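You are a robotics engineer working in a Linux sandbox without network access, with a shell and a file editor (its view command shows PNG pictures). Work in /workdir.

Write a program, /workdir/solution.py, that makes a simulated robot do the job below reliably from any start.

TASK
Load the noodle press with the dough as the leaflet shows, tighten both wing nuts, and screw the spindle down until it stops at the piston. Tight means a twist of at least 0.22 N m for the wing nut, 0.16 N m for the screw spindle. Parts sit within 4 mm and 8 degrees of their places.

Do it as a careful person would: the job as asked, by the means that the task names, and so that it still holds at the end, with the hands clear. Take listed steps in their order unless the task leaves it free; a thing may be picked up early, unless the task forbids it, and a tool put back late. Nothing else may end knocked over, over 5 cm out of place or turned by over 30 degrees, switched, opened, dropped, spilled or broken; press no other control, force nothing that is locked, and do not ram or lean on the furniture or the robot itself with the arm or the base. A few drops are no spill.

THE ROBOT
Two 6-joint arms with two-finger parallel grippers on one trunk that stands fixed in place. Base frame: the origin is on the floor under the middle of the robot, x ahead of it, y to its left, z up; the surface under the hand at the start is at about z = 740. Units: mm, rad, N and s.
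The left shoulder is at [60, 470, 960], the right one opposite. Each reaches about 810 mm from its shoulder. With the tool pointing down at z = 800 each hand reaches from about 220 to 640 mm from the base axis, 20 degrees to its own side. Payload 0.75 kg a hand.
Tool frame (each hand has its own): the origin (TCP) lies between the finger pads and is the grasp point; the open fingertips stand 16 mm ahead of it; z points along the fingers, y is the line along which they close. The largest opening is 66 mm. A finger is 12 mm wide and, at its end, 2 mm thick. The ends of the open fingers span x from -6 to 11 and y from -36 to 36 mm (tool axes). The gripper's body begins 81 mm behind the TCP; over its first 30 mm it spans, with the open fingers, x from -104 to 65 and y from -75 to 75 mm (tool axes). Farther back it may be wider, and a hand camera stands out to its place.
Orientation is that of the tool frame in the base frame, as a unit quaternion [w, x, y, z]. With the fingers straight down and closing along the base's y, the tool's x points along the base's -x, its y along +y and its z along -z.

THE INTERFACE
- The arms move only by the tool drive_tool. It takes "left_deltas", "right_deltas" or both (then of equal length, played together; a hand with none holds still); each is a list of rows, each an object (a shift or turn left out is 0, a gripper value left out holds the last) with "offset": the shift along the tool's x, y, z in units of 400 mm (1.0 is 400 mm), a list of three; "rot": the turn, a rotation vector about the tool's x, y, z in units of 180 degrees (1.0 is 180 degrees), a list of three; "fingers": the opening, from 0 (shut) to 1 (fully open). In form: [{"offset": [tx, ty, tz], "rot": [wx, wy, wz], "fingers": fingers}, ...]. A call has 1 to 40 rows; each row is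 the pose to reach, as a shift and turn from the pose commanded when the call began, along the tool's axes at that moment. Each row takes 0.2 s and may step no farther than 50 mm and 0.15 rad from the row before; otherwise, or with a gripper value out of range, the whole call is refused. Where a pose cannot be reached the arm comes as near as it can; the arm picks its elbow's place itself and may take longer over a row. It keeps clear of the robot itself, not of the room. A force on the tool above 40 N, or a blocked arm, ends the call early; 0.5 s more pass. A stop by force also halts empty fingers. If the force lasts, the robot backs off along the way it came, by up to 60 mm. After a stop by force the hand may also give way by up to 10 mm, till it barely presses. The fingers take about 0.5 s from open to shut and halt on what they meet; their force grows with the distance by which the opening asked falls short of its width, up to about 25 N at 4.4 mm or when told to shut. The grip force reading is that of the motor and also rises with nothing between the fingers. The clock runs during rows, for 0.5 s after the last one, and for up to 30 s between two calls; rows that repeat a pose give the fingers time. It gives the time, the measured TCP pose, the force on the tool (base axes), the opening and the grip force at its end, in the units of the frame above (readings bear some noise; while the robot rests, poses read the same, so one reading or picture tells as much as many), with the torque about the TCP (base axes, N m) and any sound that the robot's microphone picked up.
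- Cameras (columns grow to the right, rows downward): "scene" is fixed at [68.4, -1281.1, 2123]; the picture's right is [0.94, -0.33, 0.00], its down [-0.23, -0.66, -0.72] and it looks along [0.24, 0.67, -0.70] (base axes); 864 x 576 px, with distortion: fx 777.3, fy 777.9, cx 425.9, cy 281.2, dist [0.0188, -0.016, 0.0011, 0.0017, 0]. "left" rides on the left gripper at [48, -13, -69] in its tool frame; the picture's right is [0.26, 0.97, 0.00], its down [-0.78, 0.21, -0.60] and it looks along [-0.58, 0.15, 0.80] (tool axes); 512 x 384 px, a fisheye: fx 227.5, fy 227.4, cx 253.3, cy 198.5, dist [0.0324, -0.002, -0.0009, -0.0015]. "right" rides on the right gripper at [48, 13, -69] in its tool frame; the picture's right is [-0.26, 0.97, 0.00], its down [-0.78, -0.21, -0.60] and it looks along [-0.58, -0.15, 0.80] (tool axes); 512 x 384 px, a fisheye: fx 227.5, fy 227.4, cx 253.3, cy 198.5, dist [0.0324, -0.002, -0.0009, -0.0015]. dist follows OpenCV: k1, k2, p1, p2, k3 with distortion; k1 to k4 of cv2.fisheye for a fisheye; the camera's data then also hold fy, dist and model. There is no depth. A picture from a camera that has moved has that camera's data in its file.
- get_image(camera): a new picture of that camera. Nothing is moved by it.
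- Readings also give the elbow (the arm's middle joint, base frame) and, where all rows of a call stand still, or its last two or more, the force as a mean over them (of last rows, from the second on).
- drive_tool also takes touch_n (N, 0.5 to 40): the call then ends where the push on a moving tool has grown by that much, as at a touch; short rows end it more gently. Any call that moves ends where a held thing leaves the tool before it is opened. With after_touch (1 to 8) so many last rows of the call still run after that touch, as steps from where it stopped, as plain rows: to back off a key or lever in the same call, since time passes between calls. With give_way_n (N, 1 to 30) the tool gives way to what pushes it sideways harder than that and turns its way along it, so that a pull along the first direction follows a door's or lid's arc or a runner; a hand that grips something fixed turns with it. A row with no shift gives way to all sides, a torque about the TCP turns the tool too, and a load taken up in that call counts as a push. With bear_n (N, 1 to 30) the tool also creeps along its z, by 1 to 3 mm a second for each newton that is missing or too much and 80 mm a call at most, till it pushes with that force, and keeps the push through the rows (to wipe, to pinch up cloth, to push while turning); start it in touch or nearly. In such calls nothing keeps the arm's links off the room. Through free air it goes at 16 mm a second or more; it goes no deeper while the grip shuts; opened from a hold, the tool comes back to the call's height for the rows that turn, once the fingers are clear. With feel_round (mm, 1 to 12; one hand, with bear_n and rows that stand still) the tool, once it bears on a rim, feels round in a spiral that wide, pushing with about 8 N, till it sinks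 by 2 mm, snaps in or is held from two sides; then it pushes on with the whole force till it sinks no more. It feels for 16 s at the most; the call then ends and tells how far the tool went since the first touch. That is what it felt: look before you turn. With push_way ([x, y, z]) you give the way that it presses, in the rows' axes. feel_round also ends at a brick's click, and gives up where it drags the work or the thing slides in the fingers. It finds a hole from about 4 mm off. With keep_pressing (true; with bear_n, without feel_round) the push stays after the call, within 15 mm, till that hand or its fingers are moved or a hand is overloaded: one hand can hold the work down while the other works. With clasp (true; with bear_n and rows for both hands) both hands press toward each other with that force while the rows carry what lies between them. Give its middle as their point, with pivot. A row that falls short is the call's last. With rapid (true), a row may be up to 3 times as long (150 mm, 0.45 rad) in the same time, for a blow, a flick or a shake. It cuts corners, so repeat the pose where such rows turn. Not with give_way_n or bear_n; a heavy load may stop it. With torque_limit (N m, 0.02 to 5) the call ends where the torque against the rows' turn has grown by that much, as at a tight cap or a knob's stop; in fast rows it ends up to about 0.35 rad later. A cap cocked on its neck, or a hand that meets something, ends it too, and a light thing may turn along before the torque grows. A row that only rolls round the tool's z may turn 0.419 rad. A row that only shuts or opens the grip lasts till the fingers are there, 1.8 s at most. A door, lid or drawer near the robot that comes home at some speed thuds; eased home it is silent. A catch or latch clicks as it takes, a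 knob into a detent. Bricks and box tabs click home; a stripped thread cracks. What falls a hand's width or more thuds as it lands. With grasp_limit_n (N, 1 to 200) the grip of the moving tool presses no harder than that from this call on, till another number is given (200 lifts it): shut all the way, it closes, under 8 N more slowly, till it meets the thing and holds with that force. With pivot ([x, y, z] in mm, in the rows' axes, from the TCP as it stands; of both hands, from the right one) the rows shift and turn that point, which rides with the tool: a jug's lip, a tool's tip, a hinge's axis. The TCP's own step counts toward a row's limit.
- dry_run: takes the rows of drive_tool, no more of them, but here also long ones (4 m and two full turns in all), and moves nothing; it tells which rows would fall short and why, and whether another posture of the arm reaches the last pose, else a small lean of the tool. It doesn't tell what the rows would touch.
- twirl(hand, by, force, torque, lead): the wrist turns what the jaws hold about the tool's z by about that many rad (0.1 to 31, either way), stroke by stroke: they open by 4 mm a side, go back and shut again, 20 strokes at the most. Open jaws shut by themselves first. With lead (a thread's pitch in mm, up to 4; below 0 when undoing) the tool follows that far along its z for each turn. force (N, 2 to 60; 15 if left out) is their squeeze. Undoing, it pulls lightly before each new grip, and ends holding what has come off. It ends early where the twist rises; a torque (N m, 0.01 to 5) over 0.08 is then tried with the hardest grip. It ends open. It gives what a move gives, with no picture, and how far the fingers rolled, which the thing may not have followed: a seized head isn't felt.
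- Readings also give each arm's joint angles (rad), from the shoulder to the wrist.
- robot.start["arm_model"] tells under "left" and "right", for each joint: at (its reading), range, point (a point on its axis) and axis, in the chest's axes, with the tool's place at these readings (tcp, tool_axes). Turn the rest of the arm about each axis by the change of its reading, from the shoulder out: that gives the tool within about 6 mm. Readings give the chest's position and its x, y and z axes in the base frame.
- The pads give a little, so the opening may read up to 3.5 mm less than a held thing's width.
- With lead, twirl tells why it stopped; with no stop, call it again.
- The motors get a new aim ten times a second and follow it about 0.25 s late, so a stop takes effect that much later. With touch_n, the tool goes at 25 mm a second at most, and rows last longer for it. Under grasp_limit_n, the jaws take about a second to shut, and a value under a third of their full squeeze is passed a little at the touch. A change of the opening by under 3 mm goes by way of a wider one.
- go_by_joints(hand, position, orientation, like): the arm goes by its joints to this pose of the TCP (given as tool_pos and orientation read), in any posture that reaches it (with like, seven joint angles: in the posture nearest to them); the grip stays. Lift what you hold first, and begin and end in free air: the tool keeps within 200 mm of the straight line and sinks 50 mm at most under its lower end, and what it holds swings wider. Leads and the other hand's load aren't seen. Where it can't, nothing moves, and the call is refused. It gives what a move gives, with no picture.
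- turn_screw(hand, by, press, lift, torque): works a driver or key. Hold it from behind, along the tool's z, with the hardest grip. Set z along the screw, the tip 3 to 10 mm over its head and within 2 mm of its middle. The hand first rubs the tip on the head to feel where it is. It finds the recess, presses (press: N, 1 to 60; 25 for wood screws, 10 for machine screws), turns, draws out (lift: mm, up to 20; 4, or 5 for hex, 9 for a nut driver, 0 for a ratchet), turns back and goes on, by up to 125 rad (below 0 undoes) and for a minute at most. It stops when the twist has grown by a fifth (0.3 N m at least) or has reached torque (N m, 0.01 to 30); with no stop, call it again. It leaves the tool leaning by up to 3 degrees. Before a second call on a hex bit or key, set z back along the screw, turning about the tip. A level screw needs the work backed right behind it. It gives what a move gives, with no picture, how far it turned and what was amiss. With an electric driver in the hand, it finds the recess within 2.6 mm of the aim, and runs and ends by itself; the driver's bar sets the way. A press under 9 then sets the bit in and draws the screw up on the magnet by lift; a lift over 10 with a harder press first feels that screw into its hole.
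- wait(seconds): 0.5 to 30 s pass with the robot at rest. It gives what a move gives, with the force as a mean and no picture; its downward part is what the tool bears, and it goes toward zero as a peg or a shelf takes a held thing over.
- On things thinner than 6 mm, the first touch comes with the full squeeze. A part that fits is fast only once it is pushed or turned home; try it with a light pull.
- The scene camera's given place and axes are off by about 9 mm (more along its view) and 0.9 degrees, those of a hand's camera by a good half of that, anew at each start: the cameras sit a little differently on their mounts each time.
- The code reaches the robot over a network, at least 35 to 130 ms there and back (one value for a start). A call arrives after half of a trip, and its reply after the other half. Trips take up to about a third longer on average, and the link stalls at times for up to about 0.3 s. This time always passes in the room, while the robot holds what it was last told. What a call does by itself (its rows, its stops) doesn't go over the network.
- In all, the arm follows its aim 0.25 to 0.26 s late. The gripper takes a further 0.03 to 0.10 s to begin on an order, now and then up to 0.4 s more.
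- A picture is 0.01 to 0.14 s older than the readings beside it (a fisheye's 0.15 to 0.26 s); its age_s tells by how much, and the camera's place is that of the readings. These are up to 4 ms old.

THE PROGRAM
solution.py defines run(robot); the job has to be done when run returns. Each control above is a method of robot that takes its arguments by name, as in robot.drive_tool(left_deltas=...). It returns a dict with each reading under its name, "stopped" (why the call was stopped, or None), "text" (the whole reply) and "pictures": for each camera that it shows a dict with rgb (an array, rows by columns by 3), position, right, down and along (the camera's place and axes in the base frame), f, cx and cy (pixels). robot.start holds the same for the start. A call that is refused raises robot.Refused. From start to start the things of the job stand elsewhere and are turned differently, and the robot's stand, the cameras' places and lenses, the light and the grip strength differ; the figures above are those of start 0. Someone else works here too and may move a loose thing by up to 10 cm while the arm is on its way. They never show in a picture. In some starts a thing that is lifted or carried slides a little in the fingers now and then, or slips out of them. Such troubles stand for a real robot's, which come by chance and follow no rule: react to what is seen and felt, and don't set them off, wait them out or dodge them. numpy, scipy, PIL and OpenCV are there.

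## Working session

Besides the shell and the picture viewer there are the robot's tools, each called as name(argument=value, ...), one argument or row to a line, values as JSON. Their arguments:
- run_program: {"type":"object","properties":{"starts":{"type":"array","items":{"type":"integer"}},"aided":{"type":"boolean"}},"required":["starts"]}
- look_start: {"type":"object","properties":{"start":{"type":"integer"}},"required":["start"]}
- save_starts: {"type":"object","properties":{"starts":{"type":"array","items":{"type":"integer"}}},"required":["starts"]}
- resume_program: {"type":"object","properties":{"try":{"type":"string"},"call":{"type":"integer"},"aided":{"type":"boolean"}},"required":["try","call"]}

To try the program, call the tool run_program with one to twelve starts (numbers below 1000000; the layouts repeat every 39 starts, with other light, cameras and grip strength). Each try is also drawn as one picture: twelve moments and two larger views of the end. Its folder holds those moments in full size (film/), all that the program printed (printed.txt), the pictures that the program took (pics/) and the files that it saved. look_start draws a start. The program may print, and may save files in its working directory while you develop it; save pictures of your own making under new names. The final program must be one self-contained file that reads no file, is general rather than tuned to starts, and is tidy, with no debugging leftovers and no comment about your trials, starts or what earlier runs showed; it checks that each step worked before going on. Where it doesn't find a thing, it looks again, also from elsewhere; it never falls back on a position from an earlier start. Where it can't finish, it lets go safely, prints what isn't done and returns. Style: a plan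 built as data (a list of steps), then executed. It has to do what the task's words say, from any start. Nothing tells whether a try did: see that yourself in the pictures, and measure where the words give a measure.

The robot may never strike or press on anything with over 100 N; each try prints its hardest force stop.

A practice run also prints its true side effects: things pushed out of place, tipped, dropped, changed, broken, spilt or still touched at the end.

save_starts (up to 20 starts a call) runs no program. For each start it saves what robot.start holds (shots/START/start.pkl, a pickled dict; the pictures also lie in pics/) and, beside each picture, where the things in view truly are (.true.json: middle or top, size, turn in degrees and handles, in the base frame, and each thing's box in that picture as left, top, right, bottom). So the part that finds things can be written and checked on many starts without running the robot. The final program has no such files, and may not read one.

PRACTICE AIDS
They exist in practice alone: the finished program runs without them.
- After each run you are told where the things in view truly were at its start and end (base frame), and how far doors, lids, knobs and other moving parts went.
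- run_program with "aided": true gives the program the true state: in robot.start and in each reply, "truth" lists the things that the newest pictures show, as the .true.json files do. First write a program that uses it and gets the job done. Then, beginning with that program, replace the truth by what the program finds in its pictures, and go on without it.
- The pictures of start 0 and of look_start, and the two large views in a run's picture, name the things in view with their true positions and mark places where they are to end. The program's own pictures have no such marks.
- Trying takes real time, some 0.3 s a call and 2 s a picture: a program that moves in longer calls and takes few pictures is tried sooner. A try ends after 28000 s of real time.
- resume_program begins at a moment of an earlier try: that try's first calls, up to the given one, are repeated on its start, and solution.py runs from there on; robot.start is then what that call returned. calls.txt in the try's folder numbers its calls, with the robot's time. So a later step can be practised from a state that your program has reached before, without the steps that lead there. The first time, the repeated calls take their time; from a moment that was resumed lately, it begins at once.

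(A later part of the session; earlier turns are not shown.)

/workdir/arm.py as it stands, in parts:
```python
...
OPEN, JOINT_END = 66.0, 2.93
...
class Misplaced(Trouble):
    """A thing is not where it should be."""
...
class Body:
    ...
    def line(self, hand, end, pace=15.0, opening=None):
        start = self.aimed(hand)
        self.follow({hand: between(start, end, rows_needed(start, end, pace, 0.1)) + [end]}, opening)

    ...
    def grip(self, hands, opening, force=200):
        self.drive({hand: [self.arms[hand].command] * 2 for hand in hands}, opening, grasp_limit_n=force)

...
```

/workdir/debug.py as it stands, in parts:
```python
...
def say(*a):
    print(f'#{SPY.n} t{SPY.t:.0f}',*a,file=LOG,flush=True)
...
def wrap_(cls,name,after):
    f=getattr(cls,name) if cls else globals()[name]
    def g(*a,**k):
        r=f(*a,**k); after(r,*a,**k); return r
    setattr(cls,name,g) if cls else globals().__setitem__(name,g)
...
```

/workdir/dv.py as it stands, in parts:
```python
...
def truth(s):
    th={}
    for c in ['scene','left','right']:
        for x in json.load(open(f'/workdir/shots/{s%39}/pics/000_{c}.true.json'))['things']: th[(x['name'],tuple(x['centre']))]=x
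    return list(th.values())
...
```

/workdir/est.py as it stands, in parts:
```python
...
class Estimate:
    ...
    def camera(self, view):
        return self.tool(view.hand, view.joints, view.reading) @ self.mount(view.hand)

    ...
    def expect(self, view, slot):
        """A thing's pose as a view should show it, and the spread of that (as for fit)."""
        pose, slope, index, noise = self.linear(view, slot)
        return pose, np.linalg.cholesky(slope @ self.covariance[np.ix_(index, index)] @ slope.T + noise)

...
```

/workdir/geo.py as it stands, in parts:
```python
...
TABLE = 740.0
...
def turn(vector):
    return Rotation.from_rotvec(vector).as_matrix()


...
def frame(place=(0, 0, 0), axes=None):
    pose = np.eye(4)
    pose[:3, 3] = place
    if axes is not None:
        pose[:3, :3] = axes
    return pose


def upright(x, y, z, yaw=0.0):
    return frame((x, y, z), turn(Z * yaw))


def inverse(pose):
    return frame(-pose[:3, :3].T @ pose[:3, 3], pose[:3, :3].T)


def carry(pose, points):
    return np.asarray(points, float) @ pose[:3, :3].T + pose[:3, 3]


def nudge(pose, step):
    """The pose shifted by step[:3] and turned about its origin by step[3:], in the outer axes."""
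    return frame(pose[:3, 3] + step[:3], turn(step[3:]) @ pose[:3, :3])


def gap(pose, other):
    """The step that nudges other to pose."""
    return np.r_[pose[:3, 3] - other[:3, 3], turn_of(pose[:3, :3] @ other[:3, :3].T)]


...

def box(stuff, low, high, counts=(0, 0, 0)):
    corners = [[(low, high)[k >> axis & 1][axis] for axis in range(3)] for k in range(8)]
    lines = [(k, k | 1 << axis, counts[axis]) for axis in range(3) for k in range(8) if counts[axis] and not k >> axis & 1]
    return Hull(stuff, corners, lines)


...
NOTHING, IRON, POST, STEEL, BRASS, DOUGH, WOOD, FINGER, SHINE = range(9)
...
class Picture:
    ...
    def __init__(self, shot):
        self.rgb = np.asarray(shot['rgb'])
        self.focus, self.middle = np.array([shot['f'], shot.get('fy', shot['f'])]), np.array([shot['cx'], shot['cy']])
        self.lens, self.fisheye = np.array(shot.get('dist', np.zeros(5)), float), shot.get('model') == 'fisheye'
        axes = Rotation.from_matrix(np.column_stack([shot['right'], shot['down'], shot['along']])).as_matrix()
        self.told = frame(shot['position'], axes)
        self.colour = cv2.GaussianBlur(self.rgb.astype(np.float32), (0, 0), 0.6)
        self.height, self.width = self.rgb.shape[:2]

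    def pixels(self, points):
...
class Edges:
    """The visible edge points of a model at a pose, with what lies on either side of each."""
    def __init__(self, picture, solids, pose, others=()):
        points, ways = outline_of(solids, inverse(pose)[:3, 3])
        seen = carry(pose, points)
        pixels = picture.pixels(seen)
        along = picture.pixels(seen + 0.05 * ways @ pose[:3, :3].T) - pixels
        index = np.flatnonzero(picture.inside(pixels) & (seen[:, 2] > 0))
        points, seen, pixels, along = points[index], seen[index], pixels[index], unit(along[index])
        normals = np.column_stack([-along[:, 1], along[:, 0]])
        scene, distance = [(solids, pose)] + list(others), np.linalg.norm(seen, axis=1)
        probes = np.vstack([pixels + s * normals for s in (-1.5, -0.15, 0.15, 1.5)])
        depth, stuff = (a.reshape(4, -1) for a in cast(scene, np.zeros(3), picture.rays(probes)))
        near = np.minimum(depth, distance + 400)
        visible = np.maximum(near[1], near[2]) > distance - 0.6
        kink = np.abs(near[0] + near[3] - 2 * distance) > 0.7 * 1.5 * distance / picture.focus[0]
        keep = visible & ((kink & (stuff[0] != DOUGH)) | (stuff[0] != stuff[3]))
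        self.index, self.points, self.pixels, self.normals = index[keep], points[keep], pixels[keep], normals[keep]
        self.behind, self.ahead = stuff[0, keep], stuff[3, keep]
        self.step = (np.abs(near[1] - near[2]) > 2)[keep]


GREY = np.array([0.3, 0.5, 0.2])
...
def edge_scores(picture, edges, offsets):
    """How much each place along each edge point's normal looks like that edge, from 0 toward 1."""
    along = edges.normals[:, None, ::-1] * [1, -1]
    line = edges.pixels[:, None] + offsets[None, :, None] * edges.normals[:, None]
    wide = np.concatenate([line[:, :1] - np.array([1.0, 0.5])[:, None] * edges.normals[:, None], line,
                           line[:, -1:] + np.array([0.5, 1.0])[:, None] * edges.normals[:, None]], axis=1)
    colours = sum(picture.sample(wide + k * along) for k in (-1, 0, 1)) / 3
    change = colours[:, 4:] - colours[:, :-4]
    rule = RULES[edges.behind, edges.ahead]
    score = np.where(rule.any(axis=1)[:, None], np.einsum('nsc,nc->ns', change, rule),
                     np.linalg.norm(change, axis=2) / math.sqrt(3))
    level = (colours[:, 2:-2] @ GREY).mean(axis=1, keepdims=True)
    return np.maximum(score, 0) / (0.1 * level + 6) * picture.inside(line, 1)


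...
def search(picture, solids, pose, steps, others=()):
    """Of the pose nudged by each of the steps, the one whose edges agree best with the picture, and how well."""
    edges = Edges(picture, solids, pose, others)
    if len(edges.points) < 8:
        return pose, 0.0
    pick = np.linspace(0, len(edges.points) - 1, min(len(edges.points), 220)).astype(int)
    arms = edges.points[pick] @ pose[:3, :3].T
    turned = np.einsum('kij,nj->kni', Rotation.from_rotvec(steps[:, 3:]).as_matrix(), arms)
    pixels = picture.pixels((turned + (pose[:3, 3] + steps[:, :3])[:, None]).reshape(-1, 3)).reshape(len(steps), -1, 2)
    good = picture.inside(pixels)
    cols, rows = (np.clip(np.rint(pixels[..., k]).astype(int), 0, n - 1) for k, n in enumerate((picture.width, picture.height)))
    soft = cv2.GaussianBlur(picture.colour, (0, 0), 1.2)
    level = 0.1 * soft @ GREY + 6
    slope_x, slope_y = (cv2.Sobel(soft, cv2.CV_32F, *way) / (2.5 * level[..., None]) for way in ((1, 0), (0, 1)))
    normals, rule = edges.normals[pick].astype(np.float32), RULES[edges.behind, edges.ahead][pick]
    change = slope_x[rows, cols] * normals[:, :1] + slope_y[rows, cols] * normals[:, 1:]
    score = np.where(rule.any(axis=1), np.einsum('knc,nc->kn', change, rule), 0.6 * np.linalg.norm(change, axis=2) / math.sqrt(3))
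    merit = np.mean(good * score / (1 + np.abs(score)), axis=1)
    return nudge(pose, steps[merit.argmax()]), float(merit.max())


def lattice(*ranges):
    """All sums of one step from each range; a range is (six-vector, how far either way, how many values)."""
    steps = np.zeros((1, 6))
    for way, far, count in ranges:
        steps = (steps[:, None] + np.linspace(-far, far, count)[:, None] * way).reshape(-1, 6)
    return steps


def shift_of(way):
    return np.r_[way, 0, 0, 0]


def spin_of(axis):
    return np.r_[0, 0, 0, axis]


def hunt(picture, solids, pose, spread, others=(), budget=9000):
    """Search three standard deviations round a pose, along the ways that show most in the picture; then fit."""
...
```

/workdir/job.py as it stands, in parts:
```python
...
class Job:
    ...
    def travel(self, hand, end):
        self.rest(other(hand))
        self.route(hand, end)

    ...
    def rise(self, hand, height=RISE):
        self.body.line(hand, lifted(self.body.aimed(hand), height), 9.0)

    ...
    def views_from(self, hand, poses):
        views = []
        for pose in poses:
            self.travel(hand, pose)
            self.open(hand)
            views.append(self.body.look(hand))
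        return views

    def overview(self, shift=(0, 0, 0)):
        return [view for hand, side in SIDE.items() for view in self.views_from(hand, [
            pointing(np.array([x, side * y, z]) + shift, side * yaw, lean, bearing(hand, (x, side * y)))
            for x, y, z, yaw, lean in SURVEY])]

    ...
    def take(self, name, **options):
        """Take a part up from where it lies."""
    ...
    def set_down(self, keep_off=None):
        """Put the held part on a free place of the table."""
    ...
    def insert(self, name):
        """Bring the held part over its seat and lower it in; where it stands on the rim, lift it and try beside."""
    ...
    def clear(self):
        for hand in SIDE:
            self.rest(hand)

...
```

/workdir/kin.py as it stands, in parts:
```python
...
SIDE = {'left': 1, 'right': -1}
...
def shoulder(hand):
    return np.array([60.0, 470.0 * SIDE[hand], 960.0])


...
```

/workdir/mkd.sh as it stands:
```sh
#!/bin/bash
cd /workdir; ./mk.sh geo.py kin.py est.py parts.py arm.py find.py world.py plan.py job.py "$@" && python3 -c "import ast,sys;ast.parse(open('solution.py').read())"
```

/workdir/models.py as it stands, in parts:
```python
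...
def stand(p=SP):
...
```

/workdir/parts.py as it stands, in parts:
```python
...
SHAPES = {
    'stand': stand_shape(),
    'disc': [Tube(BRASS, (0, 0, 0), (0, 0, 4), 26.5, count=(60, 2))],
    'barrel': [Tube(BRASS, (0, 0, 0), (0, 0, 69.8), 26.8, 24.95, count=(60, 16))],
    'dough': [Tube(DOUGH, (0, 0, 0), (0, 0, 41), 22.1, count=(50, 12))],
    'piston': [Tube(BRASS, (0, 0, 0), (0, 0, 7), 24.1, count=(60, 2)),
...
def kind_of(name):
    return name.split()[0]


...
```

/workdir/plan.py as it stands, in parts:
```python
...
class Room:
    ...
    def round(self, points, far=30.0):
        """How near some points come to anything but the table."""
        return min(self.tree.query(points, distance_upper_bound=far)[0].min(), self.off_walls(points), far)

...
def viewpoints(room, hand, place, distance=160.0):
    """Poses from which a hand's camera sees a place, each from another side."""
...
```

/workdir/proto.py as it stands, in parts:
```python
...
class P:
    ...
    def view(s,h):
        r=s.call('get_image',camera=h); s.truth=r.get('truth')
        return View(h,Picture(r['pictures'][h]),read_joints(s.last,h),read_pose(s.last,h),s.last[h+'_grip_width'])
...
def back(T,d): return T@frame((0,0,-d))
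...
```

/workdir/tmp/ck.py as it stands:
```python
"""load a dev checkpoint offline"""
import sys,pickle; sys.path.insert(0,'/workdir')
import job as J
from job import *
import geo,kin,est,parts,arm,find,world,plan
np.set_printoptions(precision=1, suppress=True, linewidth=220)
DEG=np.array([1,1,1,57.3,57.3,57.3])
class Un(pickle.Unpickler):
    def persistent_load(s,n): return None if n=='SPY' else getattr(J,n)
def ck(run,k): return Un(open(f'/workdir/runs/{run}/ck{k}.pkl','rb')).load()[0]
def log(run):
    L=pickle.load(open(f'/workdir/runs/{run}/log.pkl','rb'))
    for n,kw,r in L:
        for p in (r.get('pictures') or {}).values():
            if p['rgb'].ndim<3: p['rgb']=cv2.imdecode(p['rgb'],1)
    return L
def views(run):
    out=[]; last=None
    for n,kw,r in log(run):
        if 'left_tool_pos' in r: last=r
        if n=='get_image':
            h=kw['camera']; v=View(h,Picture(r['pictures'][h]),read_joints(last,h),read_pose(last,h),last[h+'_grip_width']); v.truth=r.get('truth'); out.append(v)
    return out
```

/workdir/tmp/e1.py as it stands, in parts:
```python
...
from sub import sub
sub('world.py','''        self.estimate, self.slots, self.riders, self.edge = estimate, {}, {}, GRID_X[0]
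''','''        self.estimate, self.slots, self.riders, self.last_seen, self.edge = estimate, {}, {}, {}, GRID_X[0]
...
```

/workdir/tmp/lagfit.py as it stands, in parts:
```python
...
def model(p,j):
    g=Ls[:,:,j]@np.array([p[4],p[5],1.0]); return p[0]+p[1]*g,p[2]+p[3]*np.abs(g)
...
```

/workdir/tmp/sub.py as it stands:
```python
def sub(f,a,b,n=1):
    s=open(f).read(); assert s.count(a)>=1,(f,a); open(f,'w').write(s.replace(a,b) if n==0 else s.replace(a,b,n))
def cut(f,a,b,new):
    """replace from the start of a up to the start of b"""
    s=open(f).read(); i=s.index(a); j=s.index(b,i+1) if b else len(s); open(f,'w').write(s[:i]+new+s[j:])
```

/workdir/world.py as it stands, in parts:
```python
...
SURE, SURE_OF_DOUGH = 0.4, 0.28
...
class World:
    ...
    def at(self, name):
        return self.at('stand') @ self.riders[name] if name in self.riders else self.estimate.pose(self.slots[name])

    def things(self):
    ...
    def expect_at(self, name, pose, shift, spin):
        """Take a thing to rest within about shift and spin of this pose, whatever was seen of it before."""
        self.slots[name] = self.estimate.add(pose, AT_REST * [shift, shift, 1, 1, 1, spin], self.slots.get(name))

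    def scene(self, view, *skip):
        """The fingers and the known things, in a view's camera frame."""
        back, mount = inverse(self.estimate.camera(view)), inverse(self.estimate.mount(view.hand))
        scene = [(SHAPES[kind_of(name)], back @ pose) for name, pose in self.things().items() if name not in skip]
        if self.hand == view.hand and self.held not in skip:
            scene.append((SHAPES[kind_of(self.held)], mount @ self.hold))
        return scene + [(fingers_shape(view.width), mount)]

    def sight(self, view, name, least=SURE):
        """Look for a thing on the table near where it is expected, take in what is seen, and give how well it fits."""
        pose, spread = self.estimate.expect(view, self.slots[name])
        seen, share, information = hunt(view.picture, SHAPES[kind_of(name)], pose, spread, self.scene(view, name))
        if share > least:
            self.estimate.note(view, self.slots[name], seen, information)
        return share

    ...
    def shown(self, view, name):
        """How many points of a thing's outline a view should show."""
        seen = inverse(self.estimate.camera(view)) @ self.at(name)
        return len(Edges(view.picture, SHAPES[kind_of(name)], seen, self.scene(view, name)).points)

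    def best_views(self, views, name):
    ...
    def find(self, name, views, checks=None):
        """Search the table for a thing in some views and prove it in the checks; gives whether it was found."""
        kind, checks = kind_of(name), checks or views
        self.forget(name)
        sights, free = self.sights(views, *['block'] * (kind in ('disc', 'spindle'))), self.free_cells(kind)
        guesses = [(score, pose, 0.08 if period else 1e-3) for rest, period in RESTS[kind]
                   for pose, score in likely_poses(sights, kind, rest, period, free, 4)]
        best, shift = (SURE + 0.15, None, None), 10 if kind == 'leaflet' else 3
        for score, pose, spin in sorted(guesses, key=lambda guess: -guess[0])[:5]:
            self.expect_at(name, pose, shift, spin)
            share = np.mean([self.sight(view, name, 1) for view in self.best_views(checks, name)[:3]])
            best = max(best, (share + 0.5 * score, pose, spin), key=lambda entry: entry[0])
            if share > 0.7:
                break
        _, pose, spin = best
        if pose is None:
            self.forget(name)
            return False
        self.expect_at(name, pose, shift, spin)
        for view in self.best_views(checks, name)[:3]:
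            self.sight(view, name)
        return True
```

```bash
cd /workdir && cat > tmp/e2.py <<'E'
import sys; sys.path.insert(0,'tmp')
from sub import sub
sub('geo.py','''def box(stuff,''','''class Placed:
    """A solid at a pose."""

    def __init__(self, solid, pose):
        self.stuff, self.solid, self.pose, self.back = solid.stuff, solid, pose, inverse(pose)

    def hit(self, eye, rays):
        return self.solid.hit(carry(self.back, eye), rays @ self.pose[:3, :3])

    def outline(self, eye):
        points, ways = self.solid.outline(carry(self.back, eye))
        return carry(self.pose, points), ways @ self.back[:3, :3]


def box(stuff,''')
sub('geo.py','''        self.height, self.width = self.rgb.shape[:2]
''','''        self.glare = cv2.dilate((self.colour @ GREY > 243).astype(np.float32), np.ones((7, 7)))
        self.height, self.width = self.rgb.shape[:2]
''')
sub('geo.py','''        self.step = (np.abs(near[1] - near[2]) > 2)[keep]
''','''        self.gleam = 1.0 * (self.ahead == BRASS) - (self.behind == BRASS)
''')
sub('geo.py','''    level = (colours[:, 2:-2] @ GREY).mean(axis=1, keepdims=True)
''','''    score = np.maximum(score, map_coordinates(picture.glare, line.T[::-1], order=0).T * edges.gleam[:, None] * (change @ GREY))
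    level = (colours[:, 2:-2] @ GREY).mean(axis=1, keepdims=True)
''')
sub('geo.py','''    merit = np.mean(good * score''','''    score = np.where(picture.glare[rows, cols], np.maximum(score, edges.gleam[pick] * (change @ GREY)), score)
    merit = np.mean(good * score''')
sub('world.py','''        return self.at('stand') @ self.riders[name] if name in self.riders else self.estimate.pose(self.slots[name])
''','''        if name in self.riders:
            return self.at('stand') @ self.riders[name]
        if name not in self.slots:
            raise Misplaced('the %s is missing' % name)
        return self.estimate.pose(self.slots[name])
''')
sub('world.py','''    def sight(self, view, name, least=SURE):
        """Look for a thing on the table near where it is expected, take in what is seen, and give how well it fits."""
        pose, spread = self.estimate.expect(view, self.slots[name])
        seen, share, information = hunt(view.picture, SHAPES[kind_of(name)], pose, spread, self.scene(view, name))
''','''    def model(self, view, name):
        """The solids by which a thing is known, and the rest of the scene; the bar under both nuts counts with the stand."""
        if name == 'stand' and {'bar', 'nut 1', 'nut 2'} <= self.riders.keys():
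            return SHAPES[name] + [Placed(solid, self.riders['bar']) for solid in SHAPES['bar']], self.scene(view, name, 'bar')
        return SHAPES[kind_of(name)], self.scene(view, name)

    def sight(self, view, name, least=SURE):
        """Look for a thing on the table near where it is expected, take in what is seen, and give how well it fits."""
        (pose, spread), (solids, others) = self.estimate.expect(view, self.slots[name]), self.model(view, name)
        seen, share, information = hunt(view.picture, solids, pose, spread, others)
''')
sub('world.py','''        seen = inverse(self.estimate.camera(view)) @ self.at(name)
        return len(Edges(view.picture, SHAPES[kind_of(name)], seen, self.scene(view, name)).points)
''','''        solids, others = self.model(view, name)
        return len(Edges(view.picture, solids, inverse(self.estimate.camera(view)) @ self.at(name), others).points)
''')
sub('world.py','''        best, shift = (SURE + 0.15''','''        guesses += [(0.3, self.last_seen[name], 0.08)] if name == 'stand' and name in self.last_seen else []
        best, shift = (SURE + 0.15''')
sub('world.py','[:5]:\n            self.expect_at','[:6]:\n            self.expect_at')
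E
grep -n "\.step" *.py | grep -v solution | head; python3 tmp/e2.py && cat > tmp/d3.py <<'E'
import sys; sys.path.insert(0,'/workdir/tmp')
from ck import *
for run,k,name,ps in (('036_start75',2,'disc',(15,16)),('036_start72',2,'disc',(15,16)),('036_start69',13,'stand',(88,89,90,91,92)),('036_start56',13,'stand',(95,96,97,98)),('035_start65',13,'stand',(101,102))):
    V=views(run); j=ck(run,k); w=j.world; w.last_seen={}
    for p in ps:
        v=V[p-1]; a=w.at(name); w.expect_at(name,a,3,0.03 if name=='stand' else 1e-3)
        print(run,p,round(w.sight(v,name),2),gap(w.at(name),a)*DEG)
E
python3 tmp/d3.py
```

```text
geo.py:276:        self.step = (np.abs(near[1] - near[2]) > 2)[keep]
036_start75 15 0.93 [ 0.7 -1.8  0.2 -0.   0.   0. ]
036_start75 16 0.86 [ 0.4  0.2  0.1 -0.   0.   0. ]
036_start72 15 0.95 [-1.2 -0.7 -0.   0.   0.   0. ]
036_start72 16 0.96 [ 0.2 -0.1 -0.1  0.   0.  -0. ]
036_start69 88 0.45 [-0.8  1.8  0.  -0.  -0.   3.5]
036_start69 89 0.51 [ 0.2 -1.2  0.   0.   0.   1.4]
036_start69 90 0.55 [-1.   0.1 -0.   0.   0.  -0.3]
036_start69 91 0.5 [0.8 0.2 0.  0.  0.  0.2]
036_start69 92 0.56 [-1.1 -0.1 -0.   0.   0.  -5.3]
036_start56 95 0.6 [-0.8  0.8 -0.  -0.  -0.   1.1]
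036_start56 96 0.62 [-0.3  0.6 -0.  -0.  -0.   0.4]
036_start56 97 0.6 [ 0.4 -1.8 -0.1  0.  -0.  -0.4]
036_start56 98 0.76 [ 0.6  0.8 -0.  -0.  -0.  -1.2]
035_start65 101 0.56 [-1.6  2.5  0.   0.  -0.   3.2]
035_start65 102 0.55 [-0.2  0.1  0.  -0.  -0.  -3.6]
```

```bash
cd /workdir && cat > scatter.py <<'E'


# ---------------------------------------------------------------- practice only: topple parts to learn how they lie
def topple(job,name,x,y,tilt,h):
    w,b=job.world,job.body
    job.take(name,to_seat=False); hand=w.hand
    room=job.room(); best=None
    taken=cKDTree(room.points*[1,1,0])
    for step in sorted(lattice((shift_of(X),200,11),(shift_of(Y),200,11),(spin_of(Z),2.62,6)),key=lambda s:np.linalg.norm(s[:2])):
        for sg in (1,-1):
            P=nudge(frame((x,SIDE[hand]*y,TABLE+h)),step)@frame((0,0,0),turn(Y*sg*tilt) if name not in('spindle','nut 1','nut 2','bar') else turn(X*sg*tilt))
            tool=P@inverse(w.hold)
            if P[0,3]>300 and taken.query(P[:3,3]*[1,1,0])[0]>95 and room.merit(hand,[tool],OPEN)>6: best=tool; break
        if best is not None: break
    if best is None: say('no place',name); job.set_down(); return
    job.travel(hand,best); b.grip([hand],OPEN); say('let go',name,P[:3,3])
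    w.last_seen[name]=upright(*P[:2,3],TABLE); w.hand=w.held=None; job.rise(hand,60)
def close_views(job):
    job.overview((-20,0,30))
    for t in SPY_ALL.values():
        if t['name'] in ('wing nut','screw spindle','piston') and t['tilt']>20:
            place=np.array(t['centre'],float); hand=min(SIDE,key=lambda h:np.linalg.norm(place-shoulder(h)))
            job.views_from(hand,viewpoints(job.room(),hand,place,110.0)[:3]); say('close',t['name'],t['centre'],t['tilt'],t['foot_top_z'])
SPY_ALL={}
def note_(r,s,h):
    for t in SPY.truth or []:
        k=t['name'] if t['name']!='wing nut' else None
        if k is None:
            k=next((k for k,o in SPY_ALL.items() if o['name']=='wing nut' and np.linalg.norm(np.subtract(o['centre'],t['centre']))<10),len(SPY_ALL))
        SPY_ALL[k]=t
wrap_(Body,'look',note_)
PLAN=PLAN[:2]+[('t',topple,'nut 1',400,420,R(65),45),('t',topple,'nut 2',500,420,R(55),70),('t',topple,'piston',380,300,R(80),60),('t',topple,'dough',400,420,R(62),45),
  ('t',topple,'disc',400,420,R(30),40),('t',topple,'spindle',450,480,R(35),15),('t',topple,'barrel',350,300,R(55),35),('c',lambda j:(SPY_ALL.clear(),close_views(j)))]
E
./mkd.sh debug.py scatter.py
```

```text
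(no output)
```

run_program(
  starts=[40,44,73,76],
  aided=true,
)

```text
start 40: the program ran to its end; ended at 331 s after 159 calls; force stops 0; side effects: none; picture: runs/037_start40/film.png
truly, at the start (base frame, mm): noodle disc middle [487.0, 247.0, 782.0], turned 130.0 degrees; press barrel middle [327.0, 129.0, 775.0], turned 129.0 degrees; rice dough roll middle [341.0, 29.0, 762.0], turned -78.0 degrees; piston middle [392.0, -277.0, 762.0], turned -158.0 degrees; bridge bar middle [508.0, -220.0, 750.0], turned 95.0 degrees; wing nut middle [389.0, -364.0, 752.0], turned -179.0 degrees; wing nut middle [539.0, -337.0, 752.0], turned 48.0 degrees; screw spindle middle [525.0, 201.0, 786.0], turned 40.0 degrees; press stand middle [494.0, 20.0, 844.0], turned -90.0 degrees; parts block middle [506.0, 224.0, 760.0], turned -50.0 degrees; steel saucer middle [370.0, 340.0, 745.0], turned 90.0 degrees
truly, at the end (base frame, mm): noodle disc middle [512.0, 416.0, 742.0], turned 23.0 degrees; press barrel middle [346.0, 193.0, 767.0], turned -61.0 degrees; rice dough roll middle [396.0, 539.0, 762.0], turned 180.0 degrees; piston middle [369.0, -258.0, 757.0], turned -132.0 degrees; bridge bar middle [508.0, -220.0, 750.0], turned 95.0 degrees; wing nut middle [391.0, -398.0, 749.0], turned 31.0 degrees; wing nut middle [459.0, -304.0, 749.0], turned -55.0 degrees; screw spindle middle [516.0, 575.0, 748.0], turned -151.0 degrees; steel saucer middle [370.0, 340.0, 745.0], turned 90.0 degrees; parts block middle [506.0, 224.0, 760.0], turned -50.0 degrees
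0@0 1@4 2@33 3@44 4@55 5@66 6@78 7@88 8@99 9@109 end@159 t331 cpu33 pics59

start 44: the program ran to its end; ended at 520 s after 261 calls; force stops 0; side effects: press barrel on the floor; press spindle on the floor; picture: runs/037_start44/film.png
truly, at the start (base frame, mm): noodle disc middle [493.0, 342.0, 782.0], turned 113.0 degrees; press barrel middle [341.0, 63.0, 775.0], turned -8.0 degrees; rice dough roll middle [545.0, 449.0, 762.0], turned 86.0 degrees; piston middle [311.0, -89.0, 762.0], turned -38.0 degrees; bridge bar middle [595.0, -193.0, 750.0], turned 163.0 degrees; wing nut middle [435.0, -256.0, 752.0], turned 56.0 degrees; wing nut middle [351.0, -340.0, 752.0], turned -25.0 degrees; screw spindle middle [516.0, 287.0, 786.0], turned 23.0 degrees; press stand middle [494.0, 20.0, 844.0], turned -90.0 degrees; steel saucer middle [370.0, 340.0, 745.0], turned 90.0 degrees; parts block middle [504.0, 315.0, 760.0], turned -67.0 degrees
truly, at the end (base frame, mm): noodle disc middle [524.0, 499.0, 742.0], turned -142.0 degrees; rice dough roll middle [400.0, 537.0, 762.0], turned -1.0 degrees; piston middle [372.0, -269.0, 757.0], turned 132.0 degrees; bridge bar middle [595.0, -193.0, 750.0], turned 163.0 degrees; wing nut middle [407.0, -470.0, 749.0], turned -147.0 degrees; wing nut middle [561.0, -485.0, 749.0], turned -152.0 degrees; screw spindle middle [38.0, 650.0, 8.0], turned 113.0 degrees; steel saucer middle [370.0, 340.0, 745.0], turned 90.0 degrees; parts block middle [503.0, 315.0, 760.0], turned -68.0 degrees
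  #102 trouble: stopped in row 7 (left hand): the held thing left the tool; the commanded pose is now the measured one
  #131 trouble: stopped in row 19 (left hand): the held thing left the tool; the commanded pose is now the measured one
  #164 trouble: the barrel is not to be seen
  #196 trouble: the barrel is not to be seen
  #228 trouble: the barrel is not to be seen
FAILED t the barrel is not to be seen
0@0 1@4 2@33 3@44 4@55 5@66 6@81 7@91 8@121 end@261 t520 cpu46 pics101

start 73: the program ran to its end; ended at 334 s after 161 calls; force stops 0; side effects: press barrel on the floor; press dough on the floor; press piston on the floor; picture: runs/037_start73/film.png
truly, at the start (base frame, mm): noodle disc middle [610.0, 343.0, 782.0], turned 96.0 degrees; press barrel middle [432.0, 7.0, 775.0], turned 81.0 degrees; rice dough roll middle [414.0, 121.0, 762.0], turned 3.0 degrees; piston middle [427.0, -148.0, 762.0], turned -167.0 degrees; bridge bar middle [624.0, -190.0, 750.0], turned -121.0 degrees; wing nut middle [497.0, -193.0, 752.0], turned -14.0 degrees; wing nut middle [485.0, -355.0, 752.0], turned 140.0 degrees; screw spindle middle [617.0, 284.0, 786.0], turned 6.0 degrees; press stand middle [594.0, 70.0, 844.0], turned -90.0 degrees
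truly, at the end (base frame, mm): noodle disc middle [403.0, 531.0, 742.0], turned -83.0 degrees; press barrel middle [157.0, 327.0, 35.0], turned 43.0 degrees; piston middle [355.0, -291.0, 22.0], turned 116.0 degrees; bridge bar middle [624.0, -190.0, 750.0], turned -121.0 degrees; wing nut middle [350.0, -397.0, 749.0], turned -157.0 degrees; wing nut middle [527.0, -404.0, 749.0], turned 81.0 degrees; screw spindle middle [517.0, 539.0, 748.0], turned 30.0 degrees; steel saucer middle [470.0, 390.0, 745.0], turned 90.0 degrees; parts block middle [613.0, 314.0, 760.0], turned -84.0 degrees
0@0 1@4 2@33 3@49 4@60 5@72 6@84 7@95 8@107 9@117 end@161 t334 cpu33 pics56

start 76: the program ran to its end; ended at 337 s after 157 calls; force stops 0; side effects: none; picture: runs/037_start76/film.png
truly, at the start (base frame, mm): noodle disc middle [576.0, 388.0, 782.0], turned 68.0 degrees; press barrel middle [347.0, 239.0, 775.0], turned 145.0 degrees; rice dough roll middle [359.0, 47.0, 762.0], turned -112.0 degrees; piston middle [339.0, -118.0, 762.0], turned -88.0 degrees; bridge bar middle [581.0, -198.0, 750.0], turned 61.0 degrees; wing nut middle [328.0, -43.0, 752.0], turned -6.0 degrees; wing nut middle [363.0, -272.0, 752.0], turned -128.0 degrees; screw spindle middle [553.0, 332.0, 786.0], turned -22.0 degrees; press stand middle [494.0, 70.0, 844.0], turned -90.0 degrees; steel saucer middle [370.0, 390.0, 745.0], turned 90.0 degrees; parts block middle [565.0, 360.0, 760.0], turned -112.0 degrees
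truly, at the end (base frame, mm): noodle disc middle [348.0, 536.0, 742.0], turned -81.0 degrees; press barrel middle [353.0, 253.0, 767.0], turned -59.0 degrees; rice dough roll middle [469.0, 550.0, 762.0], turned -179.0 degrees; piston middle [372.0, -259.0, 756.0], turned 175.0 degrees; bridge bar middle [581.0, -198.0, 750.0], turned 61.0 degrees; wing nut middle [642.0, -491.0, 752.0], turned -174.0 degrees; wing nut middle [390.0, -404.0, 749.0], turned 35.0 degrees; screw spindle middle [423.0, 691.0, 748.0], turned -147.0 degrees; steel saucer middle [370.0, 390.0, 745.0], turned 90.0 degrees; parts block middle [564.0, 360.0, 760.0], turned -113.0 degrees
0@0 1@4 2@33 3@44 4@56 5@67 6@82 7@92 8@103 9@113 end@157 t337 cpu40 pics56
```

```bash
cd /workdir && grep -h "close\|let go\|no place" runs/037_start*/trace.txt | cut -c1-120 | grep close; cat > tmp/d4.py <<'E'
import sys; sys.path.insert(0,'/workdir/tmp')
from ck import *
from dv import draw, sheet
ims=[]
for run in ('037_start40','037_start76'):
  V=views(run); j=ck(run,9)
  for v in V[-12:]:
    back=inverse(j.estimate.camera(v))
    T=[t for t in v.truth if t['name'] in('wing nut','piston','screw spindle') and t['tilt']>20]
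    if not T: continue
    t=min(T,key=lambda t:np.linalg.norm(carry(back,t['centre'])))
    c=v.picture.pixels(carry(back,t['centre']))[0].astype(int); r=45 if t['name']=='wing nut' else 70
    c=np.clip(c,r,[512-r,384-r])
    ims.append(cv2.resize(v.picture.rgb[c[1]-r:c[1]+r,c[0]-r:c[0]+r],(200,200),interpolation=cv2.INTER_CUBIC))
while len(ims)%6: ims.append(0*ims[0])
cv2.imwrite('tmp/m.png',np.vstack([np.hstack(ims[k:k+6]) for k in range(0,len(ims),6)])[...,::-1])
print(V[-1].truth[0])
E
python3 tmp/d4.py
```

```text
#140 t290 close piston [369.0, -258.0, 757.0] 112 [723.0, 790.0]
#146 t302 close wing nut [391.0, -398.0, 749.0] 90 [740.0, 758.0]
#152 t316 close wing nut [459.0, -304.0, 749.0] 90 [734.0, 765.0]
#159 t331 close screw spindle [516.0, 575.0, 748.0] 87 [733.0, 763.0]
#148 t305 close wing nut [350.0, -397.0, 749.0] 90 [740.0, 758.0]
#154 t318 close wing nut [527.0, -404.0, 749.0] 90 [740.0, 758.0]
#161 t334 close screw spindle [517.0, 539.0, 748.0] 87 [733.0, 763.0]
#144 t309 close piston [372.0, -259.0, 756.0] 111 [720.0, 792.0]
#150 t321 close wing nut [390.0, -404.0, 749.0] 90 [740.0, 758.0]
#157 t337 close screw spindle [423.0, 691.0, 748.0] 87 [724.0, 772.0]
{'name': 'noodle disc', 'centre': [348.0, 536.0, 742.0], 'size': [53.0, 53.0, 4.0], 'yaw': -81.0, 'tilt': 0, 'foot_top_z': [740.0, 744.0]}
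```

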